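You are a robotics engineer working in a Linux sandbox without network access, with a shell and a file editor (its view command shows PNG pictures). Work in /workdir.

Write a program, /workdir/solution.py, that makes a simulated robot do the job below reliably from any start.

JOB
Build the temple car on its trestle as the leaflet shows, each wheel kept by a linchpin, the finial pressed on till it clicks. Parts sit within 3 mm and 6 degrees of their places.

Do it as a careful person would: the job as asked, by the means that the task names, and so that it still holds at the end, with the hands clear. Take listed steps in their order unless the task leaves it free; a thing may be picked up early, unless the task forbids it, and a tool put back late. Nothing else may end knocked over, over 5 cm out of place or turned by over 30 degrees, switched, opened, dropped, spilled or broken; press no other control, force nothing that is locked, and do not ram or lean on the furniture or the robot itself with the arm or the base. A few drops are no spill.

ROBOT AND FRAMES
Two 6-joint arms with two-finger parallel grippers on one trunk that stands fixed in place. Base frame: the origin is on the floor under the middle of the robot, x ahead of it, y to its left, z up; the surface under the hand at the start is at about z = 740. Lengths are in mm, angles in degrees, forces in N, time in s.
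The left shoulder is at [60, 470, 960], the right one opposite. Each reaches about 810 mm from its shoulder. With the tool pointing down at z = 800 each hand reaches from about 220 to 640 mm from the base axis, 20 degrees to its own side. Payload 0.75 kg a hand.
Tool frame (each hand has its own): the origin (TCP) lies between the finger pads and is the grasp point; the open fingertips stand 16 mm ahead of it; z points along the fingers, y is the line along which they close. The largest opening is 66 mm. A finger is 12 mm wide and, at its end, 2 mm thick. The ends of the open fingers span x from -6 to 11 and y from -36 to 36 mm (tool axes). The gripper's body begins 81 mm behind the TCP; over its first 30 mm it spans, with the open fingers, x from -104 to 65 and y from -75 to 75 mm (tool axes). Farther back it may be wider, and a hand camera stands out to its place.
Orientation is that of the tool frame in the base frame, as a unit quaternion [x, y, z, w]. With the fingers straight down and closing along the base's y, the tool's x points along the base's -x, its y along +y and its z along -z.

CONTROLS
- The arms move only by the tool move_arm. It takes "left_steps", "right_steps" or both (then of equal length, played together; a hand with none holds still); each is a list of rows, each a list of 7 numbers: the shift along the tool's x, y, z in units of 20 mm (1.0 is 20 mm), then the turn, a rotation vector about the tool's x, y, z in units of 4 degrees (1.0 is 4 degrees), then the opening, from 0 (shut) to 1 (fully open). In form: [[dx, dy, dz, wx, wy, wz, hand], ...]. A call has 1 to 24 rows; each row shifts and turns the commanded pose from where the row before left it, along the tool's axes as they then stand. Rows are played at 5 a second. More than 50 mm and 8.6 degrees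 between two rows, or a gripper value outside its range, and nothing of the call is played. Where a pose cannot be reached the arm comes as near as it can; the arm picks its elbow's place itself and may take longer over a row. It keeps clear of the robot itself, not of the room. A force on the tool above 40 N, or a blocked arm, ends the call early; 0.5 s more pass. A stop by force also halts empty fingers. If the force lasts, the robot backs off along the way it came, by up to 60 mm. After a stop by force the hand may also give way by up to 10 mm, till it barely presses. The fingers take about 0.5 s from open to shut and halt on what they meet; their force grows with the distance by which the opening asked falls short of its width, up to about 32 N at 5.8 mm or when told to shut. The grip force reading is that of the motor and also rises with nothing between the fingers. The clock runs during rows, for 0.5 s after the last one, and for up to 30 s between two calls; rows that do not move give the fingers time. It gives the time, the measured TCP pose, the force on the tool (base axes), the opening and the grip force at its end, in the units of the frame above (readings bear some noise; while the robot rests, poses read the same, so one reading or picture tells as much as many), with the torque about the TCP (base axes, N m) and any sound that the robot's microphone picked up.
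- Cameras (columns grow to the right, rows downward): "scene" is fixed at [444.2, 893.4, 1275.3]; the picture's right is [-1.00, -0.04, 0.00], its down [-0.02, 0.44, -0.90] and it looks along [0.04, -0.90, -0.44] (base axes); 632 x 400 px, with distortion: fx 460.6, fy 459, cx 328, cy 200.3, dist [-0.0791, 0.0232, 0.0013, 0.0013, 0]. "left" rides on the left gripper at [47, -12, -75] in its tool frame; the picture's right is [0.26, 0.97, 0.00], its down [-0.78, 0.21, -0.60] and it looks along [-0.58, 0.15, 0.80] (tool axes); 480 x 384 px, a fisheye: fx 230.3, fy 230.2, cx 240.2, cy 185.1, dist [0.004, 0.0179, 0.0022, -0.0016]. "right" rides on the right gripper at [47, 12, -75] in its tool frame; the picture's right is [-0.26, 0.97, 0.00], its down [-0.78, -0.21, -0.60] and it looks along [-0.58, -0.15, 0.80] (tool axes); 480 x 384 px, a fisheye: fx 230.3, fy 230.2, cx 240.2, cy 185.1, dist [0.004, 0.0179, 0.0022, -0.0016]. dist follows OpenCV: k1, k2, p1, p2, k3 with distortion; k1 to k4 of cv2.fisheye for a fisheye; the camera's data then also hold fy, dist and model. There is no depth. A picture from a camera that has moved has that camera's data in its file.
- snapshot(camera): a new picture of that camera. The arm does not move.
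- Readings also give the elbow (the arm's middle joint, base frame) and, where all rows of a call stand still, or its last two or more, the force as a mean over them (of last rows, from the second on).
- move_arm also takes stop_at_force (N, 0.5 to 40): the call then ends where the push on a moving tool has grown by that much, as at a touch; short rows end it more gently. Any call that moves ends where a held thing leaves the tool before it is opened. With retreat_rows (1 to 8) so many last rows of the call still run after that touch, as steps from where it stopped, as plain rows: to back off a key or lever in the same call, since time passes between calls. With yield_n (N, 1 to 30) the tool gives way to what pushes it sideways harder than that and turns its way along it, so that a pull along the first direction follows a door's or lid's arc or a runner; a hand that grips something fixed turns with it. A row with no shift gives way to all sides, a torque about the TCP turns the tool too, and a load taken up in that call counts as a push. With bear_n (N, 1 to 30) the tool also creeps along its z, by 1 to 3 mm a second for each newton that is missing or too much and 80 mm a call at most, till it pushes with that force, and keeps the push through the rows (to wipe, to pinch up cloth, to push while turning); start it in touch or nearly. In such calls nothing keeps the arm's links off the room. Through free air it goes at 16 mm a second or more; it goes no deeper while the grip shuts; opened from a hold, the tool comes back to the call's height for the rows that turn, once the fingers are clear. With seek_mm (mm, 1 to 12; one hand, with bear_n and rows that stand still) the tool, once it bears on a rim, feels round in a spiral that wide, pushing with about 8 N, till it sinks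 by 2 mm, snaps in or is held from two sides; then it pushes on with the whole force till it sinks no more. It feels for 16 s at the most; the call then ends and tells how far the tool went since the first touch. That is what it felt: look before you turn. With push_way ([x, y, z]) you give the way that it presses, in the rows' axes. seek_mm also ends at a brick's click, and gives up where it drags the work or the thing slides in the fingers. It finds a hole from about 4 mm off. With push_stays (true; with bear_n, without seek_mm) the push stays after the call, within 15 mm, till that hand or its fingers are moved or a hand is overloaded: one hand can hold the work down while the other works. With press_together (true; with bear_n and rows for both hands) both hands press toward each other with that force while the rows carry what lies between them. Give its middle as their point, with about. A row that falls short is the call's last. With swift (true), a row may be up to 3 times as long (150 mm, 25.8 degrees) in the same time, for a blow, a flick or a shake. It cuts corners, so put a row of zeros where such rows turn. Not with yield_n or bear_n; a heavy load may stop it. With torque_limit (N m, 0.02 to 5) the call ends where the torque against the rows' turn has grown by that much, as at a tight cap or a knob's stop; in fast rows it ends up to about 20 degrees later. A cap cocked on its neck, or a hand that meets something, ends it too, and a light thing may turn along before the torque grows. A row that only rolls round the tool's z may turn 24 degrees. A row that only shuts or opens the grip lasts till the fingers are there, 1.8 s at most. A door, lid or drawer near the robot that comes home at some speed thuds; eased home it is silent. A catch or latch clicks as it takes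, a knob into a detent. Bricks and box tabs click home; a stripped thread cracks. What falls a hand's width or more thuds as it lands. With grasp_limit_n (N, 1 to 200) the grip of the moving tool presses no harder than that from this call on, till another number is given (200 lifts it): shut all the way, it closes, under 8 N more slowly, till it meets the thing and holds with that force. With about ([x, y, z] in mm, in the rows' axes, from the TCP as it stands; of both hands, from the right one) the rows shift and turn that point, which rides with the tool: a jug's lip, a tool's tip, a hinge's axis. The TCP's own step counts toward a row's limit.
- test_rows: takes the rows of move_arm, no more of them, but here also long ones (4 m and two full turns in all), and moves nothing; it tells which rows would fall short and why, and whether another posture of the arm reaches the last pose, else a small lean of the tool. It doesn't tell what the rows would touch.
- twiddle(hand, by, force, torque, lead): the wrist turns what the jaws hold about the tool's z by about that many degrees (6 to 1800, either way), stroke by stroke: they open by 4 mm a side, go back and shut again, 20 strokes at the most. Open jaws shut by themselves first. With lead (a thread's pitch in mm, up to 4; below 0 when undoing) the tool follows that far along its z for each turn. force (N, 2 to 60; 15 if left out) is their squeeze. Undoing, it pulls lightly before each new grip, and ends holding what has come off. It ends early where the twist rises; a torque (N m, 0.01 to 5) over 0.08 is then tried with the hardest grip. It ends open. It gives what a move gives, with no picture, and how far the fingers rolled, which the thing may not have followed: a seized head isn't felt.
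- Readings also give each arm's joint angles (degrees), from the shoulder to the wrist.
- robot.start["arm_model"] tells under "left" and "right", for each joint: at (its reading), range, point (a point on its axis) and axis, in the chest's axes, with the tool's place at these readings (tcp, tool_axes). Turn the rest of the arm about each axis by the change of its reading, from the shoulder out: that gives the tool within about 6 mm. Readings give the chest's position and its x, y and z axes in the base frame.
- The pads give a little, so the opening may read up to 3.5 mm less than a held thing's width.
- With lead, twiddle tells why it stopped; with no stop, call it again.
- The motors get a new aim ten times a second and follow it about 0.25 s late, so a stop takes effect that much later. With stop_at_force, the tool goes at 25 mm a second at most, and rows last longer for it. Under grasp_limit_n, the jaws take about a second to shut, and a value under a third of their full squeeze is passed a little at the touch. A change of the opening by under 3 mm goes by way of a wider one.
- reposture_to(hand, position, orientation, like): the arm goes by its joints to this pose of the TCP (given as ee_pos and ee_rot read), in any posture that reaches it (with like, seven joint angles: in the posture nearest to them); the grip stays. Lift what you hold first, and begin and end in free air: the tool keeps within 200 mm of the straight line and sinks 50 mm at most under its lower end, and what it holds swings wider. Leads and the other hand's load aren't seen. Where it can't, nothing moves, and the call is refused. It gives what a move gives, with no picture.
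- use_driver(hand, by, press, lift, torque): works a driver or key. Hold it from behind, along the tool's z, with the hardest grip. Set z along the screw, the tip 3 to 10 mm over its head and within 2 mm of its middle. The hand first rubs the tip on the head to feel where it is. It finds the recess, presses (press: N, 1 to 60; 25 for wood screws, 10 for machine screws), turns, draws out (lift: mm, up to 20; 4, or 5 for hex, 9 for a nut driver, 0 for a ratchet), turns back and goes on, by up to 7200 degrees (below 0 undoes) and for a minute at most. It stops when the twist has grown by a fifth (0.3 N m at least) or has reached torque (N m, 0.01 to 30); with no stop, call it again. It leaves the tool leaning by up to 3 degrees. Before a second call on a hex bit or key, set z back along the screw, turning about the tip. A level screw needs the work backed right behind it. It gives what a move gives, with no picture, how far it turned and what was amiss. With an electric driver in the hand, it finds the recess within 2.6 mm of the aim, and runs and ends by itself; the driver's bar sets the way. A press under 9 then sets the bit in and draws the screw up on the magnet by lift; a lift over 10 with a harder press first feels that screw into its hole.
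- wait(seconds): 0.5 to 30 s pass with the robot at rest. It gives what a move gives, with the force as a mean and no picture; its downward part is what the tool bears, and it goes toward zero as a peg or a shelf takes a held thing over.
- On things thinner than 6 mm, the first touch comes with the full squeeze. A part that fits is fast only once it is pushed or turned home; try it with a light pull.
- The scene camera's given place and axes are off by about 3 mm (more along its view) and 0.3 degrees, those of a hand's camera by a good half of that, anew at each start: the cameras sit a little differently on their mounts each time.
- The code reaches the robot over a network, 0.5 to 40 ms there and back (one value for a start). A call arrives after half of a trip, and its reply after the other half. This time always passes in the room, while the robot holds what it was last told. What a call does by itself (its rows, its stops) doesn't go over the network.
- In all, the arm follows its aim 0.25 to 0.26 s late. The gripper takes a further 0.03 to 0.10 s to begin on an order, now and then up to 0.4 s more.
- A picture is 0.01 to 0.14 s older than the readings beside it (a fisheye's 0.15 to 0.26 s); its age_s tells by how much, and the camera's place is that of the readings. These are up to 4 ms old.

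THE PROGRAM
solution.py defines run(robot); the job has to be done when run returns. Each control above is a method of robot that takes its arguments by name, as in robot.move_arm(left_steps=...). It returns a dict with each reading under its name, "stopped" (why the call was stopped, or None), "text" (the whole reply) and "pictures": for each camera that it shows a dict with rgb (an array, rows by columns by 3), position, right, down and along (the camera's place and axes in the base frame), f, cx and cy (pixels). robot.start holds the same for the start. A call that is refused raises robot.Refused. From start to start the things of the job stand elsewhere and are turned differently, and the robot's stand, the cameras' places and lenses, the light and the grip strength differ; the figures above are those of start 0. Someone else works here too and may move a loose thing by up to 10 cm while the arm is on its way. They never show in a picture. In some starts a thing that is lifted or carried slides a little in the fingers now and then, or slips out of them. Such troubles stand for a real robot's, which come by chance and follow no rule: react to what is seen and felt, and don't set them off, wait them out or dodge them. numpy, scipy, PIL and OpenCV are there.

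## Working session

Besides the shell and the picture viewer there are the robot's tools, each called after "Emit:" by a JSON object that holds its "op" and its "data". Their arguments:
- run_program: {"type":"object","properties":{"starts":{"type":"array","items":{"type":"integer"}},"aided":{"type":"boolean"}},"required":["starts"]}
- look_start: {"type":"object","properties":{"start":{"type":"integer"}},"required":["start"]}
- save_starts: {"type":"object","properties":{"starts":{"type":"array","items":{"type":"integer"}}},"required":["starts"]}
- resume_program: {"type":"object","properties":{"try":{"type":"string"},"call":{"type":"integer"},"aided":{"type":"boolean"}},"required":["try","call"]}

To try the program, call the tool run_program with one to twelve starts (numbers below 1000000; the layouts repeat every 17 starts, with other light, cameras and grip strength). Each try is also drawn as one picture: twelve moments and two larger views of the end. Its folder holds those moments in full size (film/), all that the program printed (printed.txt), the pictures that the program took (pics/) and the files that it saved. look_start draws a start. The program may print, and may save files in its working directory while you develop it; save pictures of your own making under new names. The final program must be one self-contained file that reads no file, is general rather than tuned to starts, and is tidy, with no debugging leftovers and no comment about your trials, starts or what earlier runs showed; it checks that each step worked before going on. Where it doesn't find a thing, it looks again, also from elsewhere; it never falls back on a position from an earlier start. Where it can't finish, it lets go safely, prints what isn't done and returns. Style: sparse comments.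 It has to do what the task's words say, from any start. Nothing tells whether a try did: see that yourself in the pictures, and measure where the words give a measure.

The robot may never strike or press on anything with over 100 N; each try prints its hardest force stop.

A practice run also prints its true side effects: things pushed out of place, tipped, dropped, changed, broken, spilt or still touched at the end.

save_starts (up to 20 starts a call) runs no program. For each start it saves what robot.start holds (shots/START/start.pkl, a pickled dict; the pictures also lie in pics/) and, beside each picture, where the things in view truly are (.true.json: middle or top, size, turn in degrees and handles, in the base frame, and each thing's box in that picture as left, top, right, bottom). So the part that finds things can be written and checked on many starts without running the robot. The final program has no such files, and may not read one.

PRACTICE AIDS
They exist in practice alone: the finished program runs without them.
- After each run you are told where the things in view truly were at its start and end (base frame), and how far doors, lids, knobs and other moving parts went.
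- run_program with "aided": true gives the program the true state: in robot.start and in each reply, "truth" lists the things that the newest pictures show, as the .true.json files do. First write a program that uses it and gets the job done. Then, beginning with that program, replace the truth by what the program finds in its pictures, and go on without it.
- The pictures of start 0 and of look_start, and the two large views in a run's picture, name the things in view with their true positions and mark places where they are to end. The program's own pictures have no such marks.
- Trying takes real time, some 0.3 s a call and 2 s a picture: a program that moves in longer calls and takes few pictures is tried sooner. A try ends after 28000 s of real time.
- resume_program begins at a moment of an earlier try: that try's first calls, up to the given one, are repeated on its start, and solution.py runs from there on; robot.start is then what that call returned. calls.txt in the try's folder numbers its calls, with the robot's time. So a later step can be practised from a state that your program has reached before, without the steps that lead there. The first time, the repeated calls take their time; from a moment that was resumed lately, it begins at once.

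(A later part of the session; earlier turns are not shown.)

```bash
cd /workdir && cat src/d_vision.py src/dd_find.py
```

```text
# ---------------------------------------------------------------- pictures

GRID = 4


def tone(rgb):
    """Log brightness and two colour ratios."""
    rgb = rgb + 0.1
    total = rgb.sum(-1)
    return np.stack([0.3 * np.log(total), 1.2 * (rgb[..., 0] - rgb[..., 1]) / total,
                     1.2 * (rgb[..., 1] - rgb[..., 2]) / total], -1)


def lookup(image, uv):
    flat = np.asarray(uv, np.float32).reshape(-1, 2)
    rows = np.resize(flat, (len(flat) // 1024 + 1, 1024, 2))
    out = cv2.remap(image, rows, None, cv2.INTER_LINEAR, borderMode=cv2.BORDER_REPLICATE)
    return out.reshape((-1,) + image.shape[2:])[:len(flat)].reshape(uv.shape[:-1] + image.shape[2:])


class View:
    """A picture with the pose of its camera."""

    def __init__(self, picture):
        self.raw = np.asarray(picture['rgb'])
        axes = np.c_[picture['right'], picture['down'], picture['along']]
        self.pose = frame(picture['position'], Rotation.from_matrix(axes).as_matrix())
        self.f = np.array([picture['f'], picture.get('fy', picture['f'])])
        self.centre = np.array([picture['cx'], picture['cy']])
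        self.dist = np.r_[picture.get('dist', []), np.zeros(5)][:5]
        self.fisheye = picture.get('model') == 'fisheye'
        self.size = np.array(self.raw.shape[1::-1])
        self.usable = np.zeros(self.raw.shape[:2], np.uint8)
        self.usable[3:-3, 3:-3] = 1
        if self.fisheye:
            rim = cv2.morphologyEx((self.raw.max(2) < 6).astype(np.uint8), cv2.MORPH_OPEN, np.ones((7, 7)))
            v, u = np.indices(rim.shape)
            rim[np.hypot(u - self.centre[0], v - self.centre[1]) < 0.95 * self.f[0]] = 0
            self.usable[cv2.dilate(rim, np.ones((13, 13))) > 0] = 0
        self.lens, self.hands = self.usable, []
        self.balance(PAINTS['mat'])

    def balance(self, mat):
        self.rgb, self.ceiling = (self.raw / np.asarray(mat)).astype(np.float32), 255 / np.asarray(mat)
        self.tone = tone(cv2.GaussianBlur(self.rgb, (0, 0), 0.7))

    def pixels(self, x):
        x = apply(inv(self.pose), x)
        k = self.dist
        if self.fisheye:
            r = np.hypot(x[..., 0], x[..., 1]) + 1e-12
            a = np.minimum(np.arctan2(r, x[..., 2]), 1.6)
            s = a * a
            xy = x[..., :2] * (a * (1 + s * (k[0] + s * (k[1] + s * (k[2] + s * k[3])))) / r)[..., None]
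        else:
            u, v = np.moveaxis(np.clip(x[..., :2] / np.maximum(x[..., 2:], 1e-6), -1.5, 1.5), -1, 0)
            s = u * u + v * v
            g = 1 + s * (k[0] + s * (k[1] + s * k[4]))
            xy = np.stack([u * g + 2 * k[2] * u * v + k[3] * (s + 2 * u * u),
                           v * g + 2 * k[3] * u * v + k[2] * (s + 2 * v * v)], -1)
        return xy * self.f + self.centre

    def rays(self, uv):
        xy = ((np.asarray(uv, float) - self.centre) / self.f).reshape(-1, 1, 2)
        if self.fisheye:
            xy = cv2.fisheye.undistortPoints(xy, np.eye(3), self.dist[:4])
        else:
            xy = cv2.undistortPoints(xy, np.eye(3), self.dist)
        return unit(np.c_[xy[:, 0], np.ones(len(xy))]) @ self.pose[:3, :3].T

    def expect(self, things):
        """The paints that the things would show, on a coarse grid."""
        v, u = np.indices(self.size[::-1] // GRID) * GRID + (GRID - 1) / 2
        return cast(things, self.pose[:3, 3], self.rays(np.dstack([u, v])))[1].reshape(u.shape)

    def hide(self, things):
        hidden = cv2.dilate(np.uint8(self.expect(things) > 0), np.ones((3, 3)))
        self.usable = self.lens * (1 - cv2.resize(hidden, self.size, interpolation=cv2.INTER_NEAREST))

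    def shows(self, uv):
        k = np.clip(np.rint(uv), 0, self.size - 1).astype(int)
        return self.usable[k[..., 1], k[..., 0]] > 0


class Outline:
    """The edges of some things that a view should show, with the colours expected on both sides."""

    def __init__(self, view, things, scene, pitch=3.0):
        self.view = view
        eye, pixel = view.pose[:3, 3], 1 / view.f[0]
        points, tangents, owner = [], [], []
        for thing in things:
            for shape in thing.shapes:
                at = thing.pose @ shape.at
                x, t = shape.edges((eye - at[:3, 3]) @ at[:3, :3], pitch * pixel)
                owner.append(np.full(len(x), len(points)))
                points.append(apply(at, x))
                tangents.append(t @ at[:3, :3].T)
        x, t, owner = np.vstack(points), np.vstack(tangents), np.concatenate(owner)
        keep = view.shows(view.pixels(x))
        x, t, owner = x[keep], t[keep], owner[keep]
        far = norm(x - eye, axis=1)
        ray = (x - eye) / far[:, None]
        side = unit(np.cross(t, ray))
        rays = np.vstack([ray + s * pixel * side for s in (0, -0.8, 0.8, -2.2, 2.2)])
        depth, paint, normal, _ = cast(scene, eye, unit(rays))
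        colour, paint = shaded(paint, normal).reshape(5, -1, 3), paint.reshape(5, -1)
        jump = tone(0.6 * colour[2] + 0.4 * colour[4]) - tone(0.6 * colour[1] + 0.4 * colour[3])
        pale = (np.sort(paint[1:3], 0).T == (PAINT['mat'], PAINT['white'])).all(1)
        unknown = (paint[1:3] == PAINT['none']).any(0) & (paint[1] != paint[2])
        jump[pale], jump[unknown] = (0.06, 0, 0), (0.14, 0, 0)
        keep = (depth[:len(x)] > far - 0.7) & (norm(jump, axis=1) > 0.05) & (np.abs((t * ray).sum(1)) < 0.97)
        keep &= (paint[1:3] == paint[3:]).any(0)
        self.x, self.side, self.jump = x[keep], (side * far[:, None] * pixel)[keep], jump[keep]
        self.paint, self.owner, self.vague = paint[1:3, keep], owner[keep], (pale | unknown)[keep]
        self.bold = (np.minimum(norm(jump, axis=1) / 0.25, 1) * (0.4 + 0.6 * (paint[1:3] == paint[3:]).all(0)))[keep]

    def project(self, x, move=np.eye(4)):
        uv = self.view.pixels(x)
        return uv, unit(self.view.pixels(x + self.side @ move[:3, :3].T) - uv)

    def slopes(self, x, pivot):
        """How each point's pixel moves with a nudge about the pivot."""
        uv = self.view.pixels(x)
        j = np.stack([(self.view.pixels(x + 0.01 * e) - uv) / 0.01 for e in np.eye(3)], -1)
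        return np.concatenate([j, np.cross((x - pivot)[:, None], j)], -1)

    def search(self, uv, normal, reach):
        """How far off, along its normal, the picture shows each edge, and how clearly."""
        s = np.arange(-np.ceil(reach) - 1.5, np.ceil(reach) + 1.6, 0.5)
        along = normal[:, ::-1] * (1, -1)
        at = uv[:, None, None] + normal[:, None, None] * s[:, None, None] + along[:, None, None] * [[-0.8], [0.8]]
        line = lookup(self.view.rgb, at).mean(2)
        shade = tone(line)
        jump, s = shade[:, 4:] - shade[:, :-4], s[2:-2]
        want = norm(self.jump, axis=1)[:, None]
        match = (jump * (self.jump / want)[:, None]).sum(2)
        match[self.vague] = norm(jump[self.vague], axis=2)
        match *= np.clip(match / (norm(jump, axis=2) + 1e-6), 0, 1) ** 2
        quality = np.clip(match / (0.45 * want + 0.02), 0, 1.5)
        slope = norm(line[:, 3:-1] - line[:, 1:-3] + 0.5 * (line[:, 4:] - line[:, :-4]), axis=2)
        peak = (slope[:, 1:-1] >= slope[:, :-2]) & (slope[:, 1:-1] > slope[:, 2:])
        k = 1 + (peak * quality[:, 1:-1] * np.exp(-0.5 * (s[1:-1] / reach) ** 2)).argmax(1)
        i = np.arange(len(uv))
        a, b, c = slope[i, k - 1], slope[i, k], slope[i, k + 1]
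        miss = s[k] + 0.25 * np.clip((c - a) / np.maximum(2 * b - a - c, 1e-6), -1, 1)
        good = peak[i, k - 1] & self.view.shows(uv + normal * miss[:, None])
        return miss, good * np.clip((quality[i, k] - 0.2) / 0.5, 0, 1)


class Fit:
    """Moves outlines, as one rigid body, onto the edges in their pictures."""

    def __init__(self, outlines, pivot, cov, start=np.zeros(6)):
        self.outlines = [o for o in outlines if len(o.x)]
        self.pivot, self.prior, self.cov = np.array(pivot, float), cov, cov
        self.nudge, self.info = np.array(start), np.zeros((6, 6))
        self.share, self.count = 0.0, 0.0

    @property
    def move(self):
        return nudged(frame(self.pivot), self.nudge) @ frame(-self.pivot)

    def rough(self, draws=1500):
        """Random search within the prior, on pictures that are blurred less and less."""
        if not self.outlines:
            return self
        rng = np.random.default_rng(0)
        sets = []
        for o in self.outlines:
            k = np.argsort(rng.random(len(o.x)) + o.vague)[:400 // len(self.outlines)]
            uv, normal = o.project(o.x)
            want = norm(o.jump[k], axis=1)[:, None]
            sets.append((o.view, uv[k], normal[k], o.slopes(o.x[k], self.pivot), o.jump[k] / want / (want + 0.1)))
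        mean, cov, stiff = self.nudge, self.prior, np.linalg.inv(self.prior)
        for _ in range(5):
            tries = np.vstack([mean, rng.multivariate_normal(mean, cov, draws, method='eigh')])
            score = -0.004 * np.einsum('ni,ij,nj->n', tries, stiff, tries)
            for view, uv, normal, slopes, jump in sets:
                at = uv + (tries @ slopes.reshape(-1, 6).T).reshape(len(tries), -1, 2)
                blur = float(np.clip(0.2 * np.median(at.std(0)), 1, 4))
                image = cv2.GaussianBlur(view.tone, (0, 0), 0.7 * blur)
                seen = lookup(image, at + normal * blur) - lookup(image, at - normal * blur)
                match = np.einsum('nki,ki->nk', seen, jump.astype(np.float32))
                match *= np.abs(match) / (norm(seen, axis=2) * norm(jump, axis=1) + 1e-6)
                score += (np.clip(match, -0.2, 0.6) * view.shows(at)).mean(1) / len(sets)
            best = tries[np.argsort(-score)[:25]]
            mean, cov = best[0], 0.7 * (best - best[0]).T @ (best - best[0]) / len(best) + 0.02 * cov
            draws = 500
        self.nudge = mean
        return self

    def fine(self, reaches=(4, 2.5, 1.5)):
        stiff = np.linalg.inv(self.prior)
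        for reach in reaches if self.outlines else ():
            rows, move = [], self.move
            for o in self.outlines:
                x = apply(move, o.x)
                o.uv, o.normal = o.project(x, move)
                o.miss, o.clear = o.search(o.uv, o.normal, reach)
                j = np.einsum('ni,nij->nj', o.normal, o.slopes(x, self.pivot + self.nudge[:3]))
                rows.append(np.c_[j, o.miss, o.clear, o.bold])
            rows = np.vstack(rows)
            j, (miss, clear, bold) = rows[:, :6], rows[:, 6:].T
            step = np.zeros(6)
            for scale in np.geomspace(reach / 2, max(reach / 5, 0.5), 5):
                w = clear * bold / (1 + ((miss - j @ step) / scale) ** 2) ** 1.5
                self.info = (j.T * w) @ j
                self.cov = np.linalg.inv(self.info + stiff)
                step = self.cov @ ((j.T * w) @ miss - stiff @ self.nudge)
            self.nudge = self.nudge + step
            self.count = float((bold * clear * (np.abs(miss - j @ step) < 1)).sum())
            self.share = self.count / bold.sum()
        return self


class Evidence:
    """How much better each paint explains the pixels of a view than what is known to be there."""

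    def __init__(self, view):
        self.view = view
        seen = tone(cv2.resize(view.rgb, view.size // 2, interpolation=cv2.INTER_AREA)) / 0.035
        light, glare = np.mgrid[0.35:1.2:9j, 0:0.72:7j].reshape(2, -1, 1)
        looks = tone(np.minimum(np.hypot(PALETTE[:, None] * light, glare * (1, 1.05, 1.2)), view.ceiling)) / 0.035
        odd = (4 * (light - 0.85) ** 2 + 3 * glare ** 2).ravel()
        cost = np.array([(cdist(seen.reshape(-1, 3), look, 'sqeuclidean') / 2 + odd).min(1) for look in looks])
        ring = np.uint8(np.rint(np.hypot(*np.mgrid[-4:5, -4:5])) == 4)
        pit = np.clip(1.5 * (cv2.erode(seen[..., 0], ring) - seen[..., 0] - 1), 0, 4).ravel()
        pale, dark = [PAINT['mat'], PAINT['white']], PALETTE.max(1) < 0.3
        cost[pale], cost[dark] = np.maximum(cost[pale].min(0), pit), np.minimum(cost[dark].min(0), 5 - 1.2 * pit)
        cost[PAINT['none']] = 0
        self.cost = np.minimum(cost, 5).astype(np.float32).reshape((-1,) + seen.shape[:2])
        v, u = np.indices(seen.shape[:2]) * 2 + 0.5
        self.rays = view.rays(np.dstack([u, v]))
        self.known, self.depth = np.full(u.shape, 4, np.float32), np.full(u.shape, 1e4, np.float32)

    def explain(self, things):
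        far, paint = (a.reshape(self.depth.shape) for a in cast(things, self.view.pose[:3, 3], self.rays)[:2])
        paint[far > np.where(self.depth < 1e4, self.depth, np.inf)] = -1
        self.depth = np.minimum(self.depth, far).astype(np.float32)
        for p in np.unique(paint[paint >= 0]):
            near = cv2.dilate(np.uint8(paint == p), None) > 0
            self.known[near] = np.minimum(self.known[near], self.cost[p][near])
        return self

    def odds(self, x, paints):
        """The odds for the paints at the points x, and whether the view shows these points."""
        uv = self.view.pixels(x)
        half = (uv - 0.5) / 2
        shown = self.view.shows(uv) & (lookup(self.depth, half) > norm(x - self.view.pose[:3, 3], axis=-1) - 6)
        odds = np.zeros(shown.shape)
        for p in np.unique(paints):
            odds[..., paints == p] = lookup(np.clip(self.known - self.cost[p], -2, 2) / 2, half[..., paints == p, :])
        return odds * shown, shown

    def rate(self, kind, poses, count=None):
        """Summed odds and visible area of a part in each of the poses."""
        turn = poses[:, :3, :3].swapaxes(1, 2)
        x = kind.skin[:count] @ turn + poses[:, None, :3, 3]
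        to = self.view.pose[:3, 3] - x
        area = np.maximum((kind.normals[:count] @ turn * to).sum(2), 0) * 250 / np.maximum((to * to).sum(2), 150 ** 2)
        odds, shown = self.odds(x, kind.paints[:count])
        area *= kind.weights[:count]
        return 4 * np.array([(area * odds).mean(1), (area * shown).mean(1)])


def resting(kind, spots, turn):
    """Poses with these turns in which a part lies on the spots."""
    poses = turn.copy()
    poses[:, :3, 3] = spots - turn[:, :3, :3] @ kind.middle * (1, 1, 0)
    poses[:, 2, 3] -= (turn[:, 2, :3] @ kind.skin.T).min(1)
    return poses


def likely_spots(kind, evidence, ground):
    """Spots on a grid of the ground over which the views show the paints of a part, the best first."""
    top = resting(kind, np.zeros(3), turns(EY, [kind.rests[0] * DEG]))[0]
    up, score = (kind.normals @ top[2, :3] > 0.3) & (kind.weights > 0.5), 0
    for p in np.unique(kind.paints[up]):
        patch = apply(top, kind.skin[up & (kind.paints == p)])
        x, votes, seen = ground + np.median(patch[:, 2]) * EZ, 0, 0.6
        for e in evidence:
            odds, shown = e.odds(x[:, :, None], np.array([p]))
            weight = (300 / norm(x - e.view.pose[:3, 3], axis=2)) ** 2
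            votes, seen = votes + weight * odds[..., 0].clip(-0.5), seen + weight * shown[..., 0]
        score += len(patch) ** 0.25 * cv2.GaussianBlur(votes / seen, (0, 0), 0.15 * patch[:, :2].std() + 0.3)
    peaks = (score == cv2.dilate(score, np.ones((9, 9)))) & (seen > 1)
    return ground[peaks][np.argsort(-score[peaks])]


def likely_pose(kind, evidence, spot, tilt, leaning):
    """Searches the poses near a spot and a resting tilt for the one that the colours favour."""
    rng, count = np.random.default_rng(0), 500
    free = np.array([1, 1, 0.15, 0, 0, 1]).clip(leaning)
    spin = rng.uniform(0, 2 * np.pi, (2, count))
    turn = turns(EZ, spin[0]) @ turns(EY, tilt * DEG + leaning * rng.normal(0, 30 * DEG, count))
    spots = spot + rng.normal(size=(count, 3)) * (4 + 0.15 * kind.size) * free[:3]
    poses, centre = resting(kind, spots, turn @ turns(EZ, spin[1] if kind is ROOF else -spin[0])), frame(kind.middle)
    for scale in (4, 3, 2, 1.4, 1, 0):
        score = sum(e.rate(kind, poses, 100 if scale > 2 else None)[0] for e in evidence)
        best = poses[np.argsort(-score)[:8]]
        poses, noise = np.repeat(best @ centre, 15, 0), rng.normal(0, scale, (120, 6)) * free
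        poses[:, :3, 3] += 0.6 * noise[:, :3]
        poses[:, :3, :3] = Rotation.from_rotvec(noise[:, 3:] * 1.2 / kind.size).as_matrix() @ poses[:, :3, :3]
        poses = np.concatenate([best, poses @ inv(centre)])
    return best[0]
```

```bash
cd /workdir && cat src/g_sight.py src/h_grasp.py src/i_fit.py
```

```text
# ---------------------------------------------------------------- seeing

def toward(way, weight=3.0):
    return lambda ways: weight * (1 - ways @ unit(way))


def deck_in(view):
    """Where a view shows the red deck, at its height."""
    grid = np.stack(np.meshgrid(np.arange(-220, 221, 4), np.arange(-340, 341, 4), DECK, indexing='ij'), -1)[:, :, 0]
    uv = view.pixels(grid)
    shade = lookup(view.tone, uv)
    red = np.float32((shade[..., 1] - 1.5 * shade[..., 2] > 0.1) & (shade[..., 1] > 0.03) & view.shows(uv))
    score = cv2.blur(red, (25, 35)) - 0.5 * cv2.blur(red, (35, 45))
    if score.max() > 0.5:
        return grid[np.unravel_index(score.argmax(), score.shape)] * (1, 1, 0)


class Sight(Room):
    """Takes pictures and keeps the model of the room true to them."""

    def register(self, view, pivot, cov, draws=1500):
        """Corrects the pose of a view by the edges of the board and the car."""
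        for wide in (True, False):
            outline = Outline(view, [self.board, self.car], self.things())
            if wide:
                fit = Fit([outline], pivot, cov).rough(draws).fine((6, 4))
            else:
                fit = Fit([outline], view.pose[:3, 3], spread(3, 1)).fine()
            view.pose = inv(fit.move) @ view.pose
        return fit

    def look(self, arm):
        view = View(self.robot.snapshot(camera=arm.name)['pictures'][arm.name])
        view.balance(arm.white)
        if len(arm.sights) < 3 and not arm.load:
            self.find_fingers(arm, view)
        view.pose = arm.tool() @ arm.mount
        view.hide(arm.things() + arm.other.things())
        mat = cv2.erode(np.uint8(view.expect(self.things()) == PAINT['mat']), None) & view.usable[2::GRID, 2::GRID]
        if mat.sum() > 200:
            arm.white = np.percentile(view.raw[2::GRID, 2::GRID][mat > 0], 60 if arm.sights else 75, axis=0)
            view.balance(arm.white)
        if arm.sights:
            cov, draws = (spread(8, 2), 3000) if len(arm.sights) < 5 else (spread(2, 0.5), 300)
            fit = self.register(view, view.pose[:3, 3], cov, draws)
        else:
            deck = deck_in(view)
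            if deck is None:
                return None
            self.anchor(shifted(arm.stand @ inv(arm.shoulder), -deck), [a for a in self.arms if not a.sights])
            view.pose = shifted(view.pose, -deck)
            fit = self.register(view, DECK * EZ, spread((8, 8, 15), 3), 6000)
        view.share = fit.share
        if fit.share > 0.4 and fit.count > 60:
            arm.calibrate(view.pose, fit.cov)
        view.pose, view.hands = arm.tool() @ arm.mount, arm.things() + arm.other.things()
        view.hide(view.hands)
        return view

    def find_fingers(self, arm, view):
        """Finds how the camera sits on the hand from the outline of the fingertips."""
        hand = Thing(*fingers(arm.width))
        arm.selfies.append((copy.copy(view), hand))
        for view, _ in arm.selfies:
            view.pose = MOUNT[arm.name]
        outlines = [Outline(view, [hand], [hand]) for view, hand in arm.selfies]
        fit = Fit(outlines, view.pose[:3, 3], spread((1.5, 1.5, 2.2), 0.15)).rough().fine()
        if fit.share > 0.4:
            arm.mount = inv(fit.move) @ MOUNT[arm.name]

    def find_board(self):
        for arm in self.arms:
            arm.repose(arm.q)
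        for arm, y in itertools.product(self.arms, (0, 120, -120, 0, 220, -220)):
            if not arm.sights and self.face(arm, (0, y, DECK), toward((-1, SIDE[arm.name], 3)), (340,)):
                self.look(arm)
        if not all(arm.sights for arm in self.arms):
            raise Trouble('the chassis is not to be seen')

    def survey(self, turn=0.0):
        views = []
        for arm in self.arms:
            for spot, way in (((-150, 50, 0), (-0.3, 1, 3)), ((90, 130, 0), (0, 1, 2)), ((50, 320, 0), (0.3, 0.3, 2)),
                              ((-130, 300, 0), (0.5, 0.5, 2)), ((-120, 190, 0), (-1, 0.6, 2))):
                mirror = np.array((1, SIDE[arm.name], 1))
                if self.face(arm, spot * mirror, toward(rot(turn * EZ) @ way * mirror, 6), (290,)):
                    views.append(self.look(arm))
        return views

    def refine(self, part, views, cov, pivot=None, rough=False):
        """Moves a part onto its edges in the views."""
        start, scene = part.pose, self.things(part) + [part, self.leaflet]
        pivot, nudge = part.middle if pivot is None else pivot, np.zeros(6)
        for reaches in [()] * rough + [(4, 2.5), (2.5, 1.5)]:
            outlines = [Outline(view, [part], scene + view.hands, 2) for view in views]
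            for outline in outlines:
                outline.x = apply(start @ inv(part.pose), outline.x)
            fit = Fit(outlines, pivot, cov, nudge)
            nudge = (fit.fine(reaches) if reaches else fit.rough()).nudge
            part.pose = fit.move @ start
        return fit

    def detect(self, part, evidence, ground):
        """Looks for a part on a grid of the ground and leaves it at the best match, if that is a good one."""
        kind, found = part.kind, [(0.25, None)]
        for spot in likely_spots(kind, evidence, ground)[:6]:
            near = sorted((e for e in evidence if e.odds(spot[None] + 12 * EZ, kind.paints[:1])[1][0]),
                          key=lambda e: norm(e.view.pose[:3, 3] - spot))[:5]
            levels = ground[norm((ground - spot)[..., :2], axis=2) < kind.size, 2].round()
            guesses = [(z, False) for z in np.unique(levels) if (levels == z).mean() > 0.15]
            for (z, leaning), tilt in itertools.product(guesses + [(levels.mean(), True)], kind.rests if near else ()):
                part.pose = likely_pose(kind, near, np.r_[spot[:2], z], tilt, leaning)
                cov = spread(3, 12) if leaning else spread((3, 3, 0.4), (0.7, 0.7, 12))
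                fit = self.refine(part, [e.view for e in near], cov)
                odds, area = sum(e.rate(kind, part.pose[None]) for e in near)[:, 0]
                gap = clearance(carried(part.pose[None], kind.balls), self.things(part), 12.0)[0]
                odd = 0.02 * abs(gap) + 0.05 * leaning + 0.04 * (part.pose[2, 2] < -0.5)
                found.append((fit.share * fit.count / (fit.count + 8) + 0.5 * odds / (area + 0.3) - odd, part.pose, fit, near))
            if max(f[0] for f in found) > 0.55:
                break
        found.sort(key=lambda f: -f[0])
        part.score, part.pose = found[0][:2]
        return found

    def find(self, parts, views, near=None):
        """Looks for parts in the views, on the board and the table or else on the car."""
        x, y = np.arange(-256, 200, 4.0), np.arange(-540, 541, 4.0)
        if near is not None:
            x, y = (a[np.abs(a - np.clip(b, a[0], a[-1])) < 150] for a, b in zip((x, y), near))
        grid = np.stack(np.meshgrid(x, y, 0, indexing='ij'), -1)[:, :, 0]
        rays = unit(grid.reshape(-1, 3) - 1e5 * EZ)
        evidence = [Evidence(view).explain(self.things(*parts) + [self.leaflet]) for view in views]
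        for part in parts:
            for below in [self.board], [self.board, self.car]:
                heights = 1e5 + cast(below, 1e5 * EZ, rays)[0] * rays[:, 2]
                self.detect(part, evidence, grid + heights.reshape(len(x), -1, 1) * EZ)
                if part.pose is not None:
                    evidence = [e.explain([part]) for e in evidence]
                    break
            note('found', part.kind.name, part.score, part.pose is not None and (part.middle, part.pose[:3, 2]))

    def study(self, part, views=()):
        """Looks closely, from two sides, at the place where a part was last seen."""
        spot = part.last = part.last if part.pose is None else part.middle
        arm = min(self.arms, key=lambda arm: norm(arm.base[:3, 3] - spot))
        views, way = list(views), unit((arm.base[:3, 3] - spot) * (1, 1, 0))
        marks = spot + 12 * np.array([(a, b, 0.5) for a, b in CORNERS])
        for turn in (0.9, -0.9):
            if self.face(arm, spot, toward(rot(turn * EZ) @ way + 1.2 * EZ, 5), (220, 270), marks, (part,)):
                views.append(self.look(arm))
        self.find([part], views, spot)

    def take_stock(self):
        """Finds all loose parts, and looks again from elsewhere for those that it misses."""
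        for turn in (0, 2, 4):
            views = self.survey(turn + len(self.arms[0].sights) * (len(self.fences) == 1))
            self.fences = [self.leaflet]
            for part in self.parts:
                if part.pose is not None and part.goal is None and self.refine(part, views, spread(0.5, 1)).share < 0.3:
                    part.pose = None
            self.find([part for part in self.parts if part.pose is None], views)
            for part in self.parts:
                if part.pose is not None and part.score < 0.5:
                    self.study(part)
            if all(part.pose is not None for part in self.parts):
                return


# ---------------------------------------------------------------- picking up

TIP, BACK = np.array((3.4, 0, 16.8)), frame(-45 * EZ)
Grasp = collections.namedtuple('Grasp', 'cost arm part flip tool width')


@functools.cache
def grasps(kind, count):
    """Tool poses in a part's frame by style and spin, with each style's width and drawback."""
    tools, widths, costs = [], [], []
    for (height, radius), tilt, bite in itertools.product(kind.grips, circle(count * 5 // 4), (3.5, 6, 10)):
        tool = frame(height * EZ) @ turns(EY, np.pi - tilt) @ frame(bite * EZ - TIP)
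        if clearance(carried(tool[None], hand_balls('left', 2 * radius + 3)), [Thing(kind.shapes)])[0] > 0:
            tools.append(turns(EZ, circle(count)) @ tool)
            widths.append([2 * radius] * count)
            costs.append([5 / bite - 0.4 * np.cos(tilt - 0.6) + 0.5 * kind.grips.index((height, radius))] * count)
    return np.array(tools), np.array(widths), np.array(costs) + 0.4


class Hands(Sight):
    """Chooses grasps and picks parts up."""

    def effort(self, arm, part, tools, width, lift, give=0.0):
        """How awkward it is to bring the fingers to each tool pose and to lift the part from there."""
        q = arm.solve(np.array([tools, tools @ frame(-18 * EZ), tools @ BACK, frame(lift) @ tools]))
        cost = strain(q).max(0)
        things = self.things(part) + self.fences
        for stages, some, near in ((q[:1], things[:1], 1.5), (q[:1], things[1:], 3), (q[1:], things, 3)):
            for w in np.unique(width):
                k = np.isfinite(cost) & (width == w)
                gap = clearance(arm.balls(stages[:, k], w) * (1, 1, 1, 1.15), some, 12.0).min(0) + give
                cost[k] += np.where(gap > 0, 2 * np.exp(-np.abs(gap) / near), np.inf)
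        return cost

    def way_out(self, part):
        """The level shift after which a part can be lifted freely."""
        shifts = np.vstack([np.zeros(3)] + [far * turns(EZ, circle(16))[:, :3, 0] for far in (8, 16, 26, 40)])
        path = np.array([s * shifts + z * EZ for s, z in ((0.3, 2), (0.6, 2), *((1, z) for z in range(4, 60, 5)))])
        balls = carried(part.pose, part.kind.balls) + np.pad(path, ((0, 0), (0, 0), (0, 1)))[:, :, None]
        gap = clearance(balls, self.things(part)[1:], 4.0)
        return shifts[((4 - gap) ** 2 + norm(shifts, axis=1) / 25).sum(0).argmin()]

    def options(self, arm, part, goal=None, count=24):
        """Grasps with which an arm can take a part and bring it to the goal, the best first."""
        kind, found = part.kind, []
        tools, widths, then = grasps(kind, count)
        if goal is not None:
            lift = goal[:3, 2] * (kind.depth + 20)
            then = then + self.effort(arm, part, goal @ tools, np.minimum(widths + 9, OPEN), lift)
            period = count // 4 if kind is ROOF else 1
            then = np.tile(then.reshape(len(tools), -1, period).min(1), count // period)
        tools, widths, then = (a[np.isfinite(then)] for a in (tools, widths, then))
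        lift = self.way_out(part) + 35 * EZ
        for flip in kind.flips:
            cost = then + self.effort(arm, part, part.pose @ flip @ tools, np.minimum(widths + 16, OPEN), lift)
            found += [Grasp(cost[i], arm, part, flip, tools[i], widths[i]) for i in np.flatnonzero(cost < np.inf)]
        return sorted(found, key=lambda grasp: grasp.cost)

    def standoff(self, arm, tool):
        """A pose back along the fingers from which the open hand can travel freely."""
        poses = np.array([tool @ frame(-far * EZ) for far in (45, 60, 75)])
        q = arm.solve(poses)
        good = np.isfinite(strain(q))
        if not good.any():
            raise Trouble(f'the {arm.name} arm has no room to draw back')
        gaps = np.minimum(self.room(arm, q[good], arm.width), self.apart(arm, q[good]) - 15)
        return poses[good][gaps.clip(None, 14).argmax()]

    def close_on(self, arm, part, tool, width):
        arm.glide(part.pose @ tool @ frame(-12 * EZ))
        arm.glide(part.pose @ tool, stride=4)
        for _ in range(3):
            if norm(arm.miss[:3]) > 1.5:
                arm.step(part.pose @ tool)
        arm.grip(width + 1.5)
        arm.grip(0)
        note('gripped', width, arm.width, arm.miss[:3])
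        if not -4.5 < arm.width - width < 2.5:
            raise Trouble(f'the fingers missed the {part.kind.name}')
        hold = inv(arm.tool()) @ part.pose
        arm.load, arm.hold, arm.girth = part, shifted(hold, -apply(hold @ tool, TIP) * EY), arm.width

    def pick(self, grasp):
        _, arm, part, flip, tool, width = grasp
        part.pose = part.pose @ flip
        arm.opening = arm.width = min(width + 16, OPEN)
        self.travel(arm, arm.solve(self.standoff(arm, part.pose @ tool)))
        before, view = part.pose, self.look(arm)
        fit = self.refine(part, [view], spread((2, 2, 0.3), (1, 1, 3)))
        note('before grasp', part.kind.name, offset(part.pose, before) / np.repeat((1, DEG), 3), fit.share, fit.count)
        if fit.share < 0.4 or norm(offset(part.pose, before) * np.repeat((1, 30), 3)) > 4:
            self.study(part, [view])
            raise Trouble(f'the {part.kind.name} was not where it had been seen')
        part.score = 0
        self.close_on(arm, part, tool, width)
        shift = self.way_out(part)
        if shift.any():
            arm.glide(shifted(arm.tool(), 3 * EZ))
            arm.glide(shifted(arm.tool(arm.want), shift), stride=8)
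        arm.glide(shifted(arm.tool(arm.want), 35 * EZ))

    def let_go(self, arm):
        arm.relax()
        arm.grip(arm.width + 10)
        arm.load, arm.busy = None, False
        arm.glide(arm.tool() @ frame(-10 * EZ), stride=5)
        arm.glide(self.standoff(arm, arm.tool(arm.want) @ frame(10 * EZ)), stride=18)


# ---------------------------------------------------------------- putting on

class Fitter(Hands):
    """Brings a held part to its place."""

    def aim_at(self, arm, goal, lift):
        """The goal, spun about its axis as suits the arm best."""
        part = arm.load
        goals = goal @ turns(EZ, circle(4 if part.kind is ROOF else 72))
        width = np.full(len(goals), min(arm.width + 10, OPEN))
        cost = self.effort(arm, part, goals @ inv(arm.hold), width, lift, 1.5)
        cost += 0.1 * np.nan_to_num(norm(arm.solve(goals @ inv(arm.hold)) - arm.q, axis=1))
        if cost.min() == np.inf:
            raise Trouble(f'the {part.kind.name} cannot be placed as it is held')
        return goals[cost.argmin()]

    def close_up(self, arm, kind, goal):
        """A view that is true to what the part goes onto, and in which the hands hide no more than they do."""
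        view = self.look(arm)
        below = {ROOF: PILLAR, ORANGE: ROOF, BLUE: ROOF, WHITE: ROOF, FINIAL: ROOF}.get(kind)
        mouth = apply(goal, (kind.low + kind.depth) * EZ)
        outline = Outline(view, [p for p in self.parts if p.kind is below] or [self.car],
                          self.things() + view.hands + [self.leaflet], 2)
        outline.bold /= 1 + (norm(outline.x - mouth, axis=1) / (15 + kind.radius)) ** 4
        fit = Fit([outline], mouth, spread(1.0 if below else 0.5, 0.01)).fine((3, 2, 1.5))
        view.pose, view.usable = inv(fit.move) @ view.pose, view.lens
        note('  close up', arm.name, view.share, fit.nudge[:3], fit.share, fit.count, view.pose[:3, 3] - mouth)
        return view

    def observe(self, arm, part, goal):
        """Brings the other hand's camera to see the place from another side."""
        mouth = apply(goal, (part.kind.low + part.kind.depth + 5) * EZ)
        own = unit((arm.tool() @ arm.mount)[:3, 3] - mouth)
        marks = mouth + np.array([(4 * a, 4 * b, z) for a, b in CORNERS for z in (-3, 9)]) @ goal[:3, :3].T
        arm.busy, arm.other.opening = True, OPEN
        return self.face(arm.other, mouth, lambda ways: 3 * (ways @ own) ** 2 + 2 * (ways @ goal[:3, 2]) ** 2,
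                         (170, 210, 260, 330), marks, (part,))

    def measure_hold(self, arm, views):
        part, tool, found = arm.load, arm.tool(), []
        pad = apply(tool, TIP - 6 * EZ)
        for turn, rough in ((0, False), (0, True), (15, True), (-15, True), (35, True), (-35, True)):
            part.pose = frame(pad, rot(turn * DEG * tool[:3, 1])) @ frame(-pad) @ tool @ arm.hold
            cov = spread((4, 1, 4), (3, 8, 3), tool) if rough else spread((1, 0.5, 1), (1.5, 3, 1.5), tool)
            fit = self.refine(part, views, cov, pad, rough)
            found.append((fit.share - 0.04 * rough, part.pose))
            if rough and max(share for share, _ in found) > 0.55:
                break
        share, pose = max(found, key=lambda f: f[0])
        change = offset(pose, tool @ arm.hold)
        note('  hold', [round(f[0], 2) for f in found], change / np.repeat((1, DEG), 3), np.sqrt(np.diag(fit.cov))[:3])
        if share > 0.25:
            arm.hold = inv(tool) @ pose
        part.pose = tool @ arm.hold
        sketch(self, views, part)
        return change

    def insert(self, arm, goal, depth, push=5.0):
        """Feeds the held part in, step by step, until it is home or goes no farther; gives the way left."""
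        def height():
            return (inv(goal) @ arm.load.pose)[2, 3]

        level, free, trail = height(), arm.bias.copy(), []
        leeway = np.r_[2.5 + (push - 2.5) * np.abs(goal[:3, 2]), np.full(3, DEG)]
        floor = 0 if arm.load.kind is WHEEL else -1.5
        while height() > floor + 0.7 and (len(trail) < 6 or trail[-5] - trail[-1] > 0.6):
            stride = 5 if 7 < height() < depth - 4 else 2
            level = max(min(level, max(level - stride, height() - stride - 1.5)), floor)
            arm.step(goal @ frame(level * EZ), arm.hold)
            if height() > depth + 1:
                free = arm.bias.copy()
            arm.bias = np.clip(arm.bias, free - leeway, free + leeway)
            trail.append(height())
            note('   in', round(level, 1), (inv(goal) @ arm.load.pose)[:3, 3], arm.miss[3:] / DEG, arm.bias[:3], arm.reply[arm.name + '_force'])
            if height() < 1.5 and level <= floor and trail[-2:][0] - trail[-1] < 0.3:
                break
        return height()

    def press(self, arm, goal):
        """Presses ever harder, and straight, till the finial clicks."""
        for _ in range(40):
            if arm.clicked or norm(arm.reply[arm.name + '_force']) > 32:
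                break
            arm.step(goal @ frame(((inv(goal) @ arm.load.pose)[2, 3] - 4) * EZ), arm.hold)
            note('   press', (inv(goal) @ arm.load.pose)[:3, 3], arm.miss[3:] / DEG, arm.bias[:3], arm.reply[arm.name + '_force'], arm.width)
        note('   clicked', arm.clicked, arm.reply['text'][-300:])
        return arm.clicked

    def put_on(self, arm, place):
        part, kind = arm.load, arm.load.kind
        goal = self.aim_at(arm, place, place[:3, 2] * (kind.depth + 20))
        self.travel(arm, arm.solve(goal @ frame((kind.depth + 20) * EZ) @ inv(arm.hold)), 28)
        arm.glide(goal @ frame((kind.depth + 12) * EZ), arm.hold, 4)
        eyes = [arm] + [arm.other] * self.observe(arm, part, goal)
        arm.clicked = False
        for attempt in range(5):
            change = self.measure_hold(arm, [self.close_up(eye, kind, goal) for eye in eyes])
            if kind is not ROOF:
                goal = frame(goal[:3, 3], swing(part.pose[:3, 2], goal[:3, 2]) @ part.pose[:3, :3])
            if norm(change * np.repeat((1, 40), 3)) < 4:
                arm.glide(goal @ frame((kind.depth + 8) * EZ), arm.hold, 2)
                left = self.insert(arm, goal, kind.depth)
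                if self.press(arm, goal) if kind is FINIAL and left < kind.depth - 2 else left < 2:
                    break
            arm.relax()
            arm.glide(goal @ frame((kind.depth + 17) * EZ), arm.hold, 6)
            arm.glide(goal @ frame((kind.depth + 12) * EZ), arm.hold, 3)
        else:
            raise Trouble(f'the {kind.name} would not go on')
        self.let_go(arm)
        part.pose = goal
        views = [self.close_up(eye, kind, goal) for eye in eyes]
        fit = self.refine(part, views, spread(1.5, 3))
        note('placed', kind.name, offset(part.pose, goal) / np.repeat((1, DEG), 3), fit.share)
        sketch(self, views, part)
        part.goal = goal
```

```bash
cd /workdir && cat dev/note.py dev/rec.py dev/env.py; cat tmp/t1.py | head -80
```

```text
def _fmt(x):
    if isinstance(x,(float,np.floating)): return f'{x:.2f}'
    if isinstance(x,np.ndarray) and x.ndim==1: return '['+' '.join(f'{v:.1f}' for v in x)+']'
    if isinstance(x,(list,tuple)): return '('+' '.join(map(_fmt,x))+')'
    return str(x)
COUNT=[0]; SK=[]
def note(*a): print(COUNT[0],*map(_fmt,a))
def sketch(w,views,part,n=200):
    row=[]
    for v in (list(views)*2)[:2]:
        im=cv2.resize(v.raw,None,fx=3,fy=3,interpolation=cv2.INTER_CUBIC)
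        for th,cols in(([part],((0,255,255),(255,0,255))),([w.car]+[p for p in w.parts if p.goal is not None and p.kind in(ROOF,PILLAR) and p is not part],((0,255,0),(0,0,255)))):
            o=Outline(v,th,w.things()+v.hands+[w.leaflet],2.5)
            if not len(o.x): continue
            uv,nm=o.project(o.x); miss,cl=o.search(uv,nm,1.5)
            for a,m,c in zip(uv,miss,cl): cv2.circle(im,tuple((((a+.5)*3-.5)*8).astype(int).tolist()),4,cols[not(c>.3 and abs(m)<1)],-1,cv2.LINE_AA,3)
        X=part.middle-part.pose[:3,2]*7; z=X-v.pose[:3,3]; x=unit(np.cross(z,EZ)); y=unit(np.cross(z,x)); g=np.linspace(-1,1,n)*(0.85*part.kind.size+18)
        t=lookup(im,(v.pixels(X+g[None,:,None]*x+g[:,None,None]*y)+.5)*3-.5).copy(); cv2.putText(t,str(COUNT[0]),(2,12),0,.45,(255,255,255)); row.append(t)
    SK.append(np.hstack(row)); k=(len(SK)-1)//24; T=SK[24*k:]; T=T+[0*T[0]]*(-len(T)%4)
    cv2.imwrite(SKPATH+f'sketch{k}.png',np.vstack([np.hstack(T[i:i+4]) for i in range(0,len(T),4)])[...,::-1])
SKPATH=''
import pickle,time,traceback,zlib
np.set_printoptions(suppress=True,precision=1,linewidth=200)
class Recorder:
    """logs every call and reply so that a try can be replayed offline"""
    def __init__(s,robot):
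        s.robot,s.start,s.Refused=robot,robot.start,robot.Refused; s.f=open('calls.pkl','wb'); s.n=0; s.put(('start',{},dict(robot.start)))
    def put(s,x): pickle.dump(x,s.f); s.f.flush()
    def __getattr__(s,name):
        def call(**k):
            r=getattr(s.robot,name)(**k); s.n+=1; COUNT[0]=s.n; s.last=r; s.put((name,k,dict(r))); return r
        return call
def run(robot):
    try: main(Recorder(robot))
    except Exception: print(traceback.format_exc())
    print(' '*3000)
import sys,pickle,time,glob
sys.path.insert(0,'/workdir')
from tools import mont,zoom
for f in sorted(glob.glob('/workdir/src/*.py')): exec(compile(open(f).read(),f,'exec'))
np.set_printoptions(suppress=True,linewidth=200,precision=2)
def plot(series,w=600,h=170,title='',lim=None):
    im=np.full((h,w,3),255,np.uint8); lo=min(np.nanmin(s) for s in series); hi=max(np.nanmax(s) for s in series)+1e-9
    if lim: lo,hi=lim
    y0=int(h-5-(0-lo)/(hi-lo)*(h-20)); cv2.line(im,(0,y0),(w,y0),(190,190,190))
    for s,c in zip(series,[(255,0,0),(0,150,0),(0,0,255),(0,0,0),(200,0,200)]):
        p=np.c_[np.linspace(5,w-5,len(s)),h-5-(np.array(s)-lo)/(hi-lo)*(h-20)].astype(np.int32); cv2.polylines(im,[p],False,c,1)
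        for a in p: cv2.circle(im,tuple(map(int,a)),1,c)
    cv2.putText(im,f'{title} {lo:.2f}..{hi:.2f}',(5,12),0,.45,(0,0,0)); im[-1]=0; im[:,-1]=0; return im
def draw(view,outs,scale=2,flip=True):
    im=cv2.resize(view.raw,None,fx=scale,fy=scale,interpolation=cv2.INTER_CUBIC)
    for o in outs:
        uv,n=o.project(o.x); miss,cl=o.search(uv,n,1.5) if len(uv) else ([],[])
        for a,m,c in zip(uv,miss,cl):
            q=(a+.5)*scale-.5
            cv2.circle(im,(int(q[0]*8),int(q[1]*8)),6,(0,255,255) if c>0.3 and abs(m)<1 else (255,0,255),-1,cv2.LINE_AA,3)
    return np.ascontiguousarray(im[::-1,::-1]) if flip and view.fisheye else im
def calls(folder):
    f=open(folder+'/calls.pkl','rb'); L=[]
    try:
        while 1: L.append(pickle.load(f))
    except Exception: return L
class Replay:
    """answers with the recorded replies; resynchronises at pictures"""
    class Refused(Exception): pass
    def __init__(s,folder): s.L=calls(folder); s.start=s.L[0][2]; s.n=0
    def __getattr__(s,name):
        def call(**k):
            s.n+=1; COUNT[0]=s.n
            if s.n>=len(s.L): raise EOFError
            assert s.L[s.n][0]==name,(s.n,name,s.L[s.n][0])
            s.last=s.L[s.n][2]; return s.last
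        return call
exec(open('/workdir/dev/note.py').read()); SKPATH='/workdir/tmp/'
exec(open('dev/env.py').read())
class Kin:
    class Refused(Exception): pass
    def __init__(s,n):
        s.start=pickle.load(open(f'shots/{n}/start.pkl','rb')); s.r=dict(s.start,stopped=None,text=''); s.rows=0
    def reposture_to(s,hand,position,orientation,like): s.r[hand+'_ee_pos']=position; s.r[hand+'_ee_rot']=orientation; return dict(s.r)
    def move_arm(s,**k):
        for h in SIDE:
            T=frame(s.r[h+'_ee_pos'],Rotation.from_quat(s.r[h+'_ee_rot']).as_matrix())
            for r in np.array(k.get(h+'_steps',[])):
                assert norm(r[:3])<2.5 and norm(r[3:6])<2.15,r
                T=T@frame(r[:3]*20,rot(r[3:6]*4*DEG)); s.rows+=1; s.r[h+'_width']=r[6]*66
            s.r[h+'_ee_pos']=T[:3,3]; s.r[h+'_ee_rot']=Rotation.from_matrix(T[:3,:3]).as_quat()
        return dict(s.r)
if __name__=='__main__':
  for n in(0,8):
    r=Kin(n); w=Sight(r); t=time.time()
    def look(a): a.sights=[1]; print(a.name,a.tool()[:3,3],a.q/DEG,r.rows,round(time.time()-t,1))
    w.look=look; w.find_board(); w.survey()
```

View /workdir/start0/pics/000_scene.png

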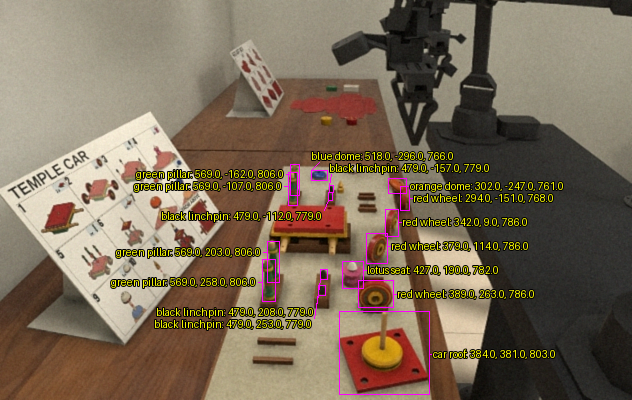

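```bash
cd /workdir && cat tmp/b1.py dev/data.py dev/exp9.py; ls runs | tail -12; cat tools.py
```

```text
exec(open('/workdir/dev/data.py').read())
OFF={2:(0,100),4:(50,0),5:(0,-100),6:(0,-100),9:(0,-100),7:(0,50),16:(0,50),8:(50,-50)}
def goals():
    G=[(WHEEL,frame((48*a,62.5*b,AXLE),swing(EZ,b*EY))) for a,b in CORNERS]+[(PIN,frame((48*a,82*b,17.5))) for a,b in CORNERS]+[(SEAT,frame(DECK*EZ))]+[(PILLAR,frame((38*a,38*b,DECK-11))) for a,b in CORNERS]
    return G+[(K,frame((129.5+z)*EZ)) for K,z in((ROOF,0),(ORANGE,24),(BLUE,42),(WHITE,59),(FINIAL,81))]
if __name__=='__main__':
  class R: start=pickle.load(open('shots/0/start.pkl','rb'))
  for s in map(int,sys.argv[1:]):
    w=Hands(R); w.anchor(frame(-np.r_[np.array((514,48))+OFF.get(s%17,0),758]),w.arms)
    w.parts=[Part([K for K in KINDS if K.name==n][0],p) for n,p in pickle.load(open(f'tmp/parts{s}.pkl','rb'))]
    for K,g in goals():
        t=time.time(); O=[(o,a,p) for p in w.parts if p.kind is K and p.goal is None for a in w.arms for o in w.options(a,p,g)[:1]]
        if not O: print(K.name,'NONE'); p=[p for p in w.parts if p.kind is K and p.goal is None][0]
        else:
            o,a,p=min(O,key=lambda x:x[0][0]); T=p.pose@o[1]@o[2]
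            print(K.name,a.name,round(o[0],1),'tilt',round(np.arctan2(-o[2][2,0],-o[2][2,2])/DEG),'lean',round(angle(T[:3,2],-EZ)/DEG),'tip',apply(o[2],TIP).round(),(a.solve(T)/DEG).round(),round(time.time()-t,1))
        p.pose=p.goal=g
exec(open('/workdir/dev/env.py').read())
from PIL import Image
NAME={'red wheel':WHEEL,'black linchpin':PIN,'green pillar':PILLAR,'lotus seat':SEAT,'car roof':ROOF,'orange dome':ORANGE,'blue dome':BLUE,'white dome':WHITE,'gold finial':FINIAL}
STARTS=[18,19,21,22,24,25,27,28,29,30]
def merge(tr):
    T={}
    for l in tr:
        for t in l:
            if 'centre' in t and not any(k[0]==t['name'] and norm(np.array(k[1:])-t['centre'])<6 for k in T): T[(t['name'],*t['centre'])]=t
    T=list(T.values()); c=np.array([t['centre'] for t in T if t['name']=='black linchpin'])
    o=np.array([np.median(c[:,0])+35,c[:,1].max()-205,758.])
    return [dict(t,c=np.array(t['centre'])-o,kind=NAME[t['name']]) for t in T if t['name'] in NAME]
def dataset(s):
    out,tr=pickle.load(open(f'/workdir/tmp/views{s}.pkl','rb')); V=[]
    for o in out:
        v=View(o['pic']); v.pose=o['pose']; v.usable=np.unpackbits(o['usable']).reshape(v.usable.shape); v.balance(o['white']); v.white=o['white']; v.cam=o['cam']; v.pic=o['pic']; V.append(v)
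    return V,merge(tr)
def main(robot):
    w=Hands(robot); w.find_board(); V=w.survey()
    w.parts=[Part(K,frame((x,y*sg,3))) for K,x,ys in((PIN,-35,(160,205)),(PILLAR,55,(155,210))) for y in ys for sg in(1,-1)]
    new=[Part(K) for K in (ROOF,ORANGE,BLUE,SEAT,WHEEL,WHEEL,WHEEL,WHEEL,FINIAL,WHITE)]; w.parts+=new
    for K in(ORANGE,BLUE,WHITE): K.rests=(0,)
    w.find(new,V); f=new[-2].middle
    jobs=min([((-48,-308),(PIN,PILLAR,WHEEL)),((-46,-358),(SEAT,ORANGE)),((-96,-245),(BLUE,FINIAL)),((-65,-301),(WHITE,ROOF))],key=lambda j:norm(f[:2]-j[0]))[1]
    out=[]
    for K in jobs:
        for p in w.parts:
            if p.kind is K and K in(ORANGE,BLUE,WHITE): p.pose=frame(p.middle*(1,1,0))
        g=min((o for p in w.parts if p.kind is K and p.pose is not None for a in w.arms for o in w.options(a,p)[:1]),key=lambda o:o.cost); a,b,p=g.arm,g.arm.other,g.part
        w.park(b); w.pick(g); up=a.tool(a.want); S=[]
        def shot(arm):
            v=w.look(arm); S.append(dict(pic=dict(arm.robot.last['pictures'][arm.name]),pose=v.pose,part=p.pose,tool=a.tool(),width=a.width,white=arm.white,own=arm is a,hands=[(x.tool(),x.width) for x in w.arms]))
        shot(a); sg=SIDE[a.name]
        for roll in (0,130):
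            q=np.array([a.solve(frame((-70,0,200),swing(EZ,unit((x,-sg,-0.25))))) for x in(0.1,0.3,0.5)]); q[:,5]=roll*DEG; q=q[strain(q).argmin()]
            a.busy=False; w.travel(a,q); a.busy=True; shot(a)
            for d in ((0,-sg,.2),(-1,-.6*sg,.3),(0,-.3*sg,1)):
                if w.face(b,p.middle,toward(d,8),(150,165,190)): shot(b)
            w.park(b)
        a.busy=False; out.append((K.name,S)); pickle.dump(out,open('shots.pkl','wb'))
        w.travel(a,a.solve(up)); a.glide(shifted(up,-12*EZ),stride=4); a.glide(shifted(up,-34*EZ),stride=2); print('back',a.miss[:3]); a.grip(g.width+12); a.load=None; a.glide(a.tool(a.want)@BACK); w.look(a)
013_start22
013_start24
013_start25
013_start26
013_start27
013_start28
013_start29
013_start30
014_start19
014_start22
014_start24
014_start27
import numpy as np, json, cv2
from PIL import Image
def load(path):
    c=json.load(open(path+'.json')); c['rgb']=np.array(Image.open(path+'.png').convert('RGB')); return c
def mont(ims,cols,out,scale=1.0):
    h=max(i.shape[0] for i in ims); w=max(i.shape[1] for i in ims)
    rows=(len(ims)+cols-1)//cols
    W=np.zeros((rows*h,cols*w,3),np.uint8)
    for i,im in enumerate(ims):
        if im.ndim==2: im=np.dstack([im]*3)
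        W[i//cols*h:i//cols*h+im.shape[0],i%cols*w:i%cols*w+im.shape[1]]=im
    if scale!=1: W=cv2.resize(W,None,fx=scale,fy=scale,interpolation=cv2.INTER_CUBIC if scale>1 else cv2.INTER_AREA)
    Image.fromarray(W).save(out)
def rays(pic,uv):
    uv=np.atleast_2d(np.array(uv,float)); K=np.array([[pic['f'],0,pic['cx']],[0,pic['fy'],pic['cy']],[0,0,1]])
    if pic['model']=='fisheye': x=cv2.fisheye.undistortPoints(uv[None],K,np.array(pic['dist']))[0]
    else: x=cv2.undistortPoints(uv[:,None],K,np.array(pic['dist']))[:,0]
    d=np.c_[x,np.ones(len(x))]; return d/np.linalg.norm(d,axis=1)[:,None]
def zoom(pic,X,half=40,n=320,R=None,p=None,up=(0,0,1)):
    """rectified look at point X, half = half width in mm at X"""
    if R is None: R=np.c_[pic['right'],pic['down'],pic['along']]; p=np.array(pic['position'])
    z=np.array(X)-p; d=np.linalg.norm(z); z=z/d
    x=np.cross(z,up); x/=np.linalg.norm(x); y=np.cross(z,x)
    g=(np.arange(n)-(n-1)/2)/n*2*half
    P=(z*d+g[None,:,None]*x+g[:,None,None]*y)@R
    K=np.array([[pic['f'],0,pic['cx']],[0,pic['fy'],pic['cy']],[0,0,1]])
    if pic['model']=='fisheye': uv=cv2.fisheye.projectPoints(P.reshape(1,-1,3),np.zeros(3),np.zeros(3),K,np.array(pic['dist']))[0]
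    else: uv=cv2.projectPoints(P.reshape(-1,3),np.zeros(3),np.zeros(3),K,np.array(pic['dist']))[0]
    uv=uv.reshape(n,n,2).astype(np.float32)
    return cv2.remap(pic['rgb'],uv[...,0],uv[...,1],cv2.INTER_CUBIC)
```

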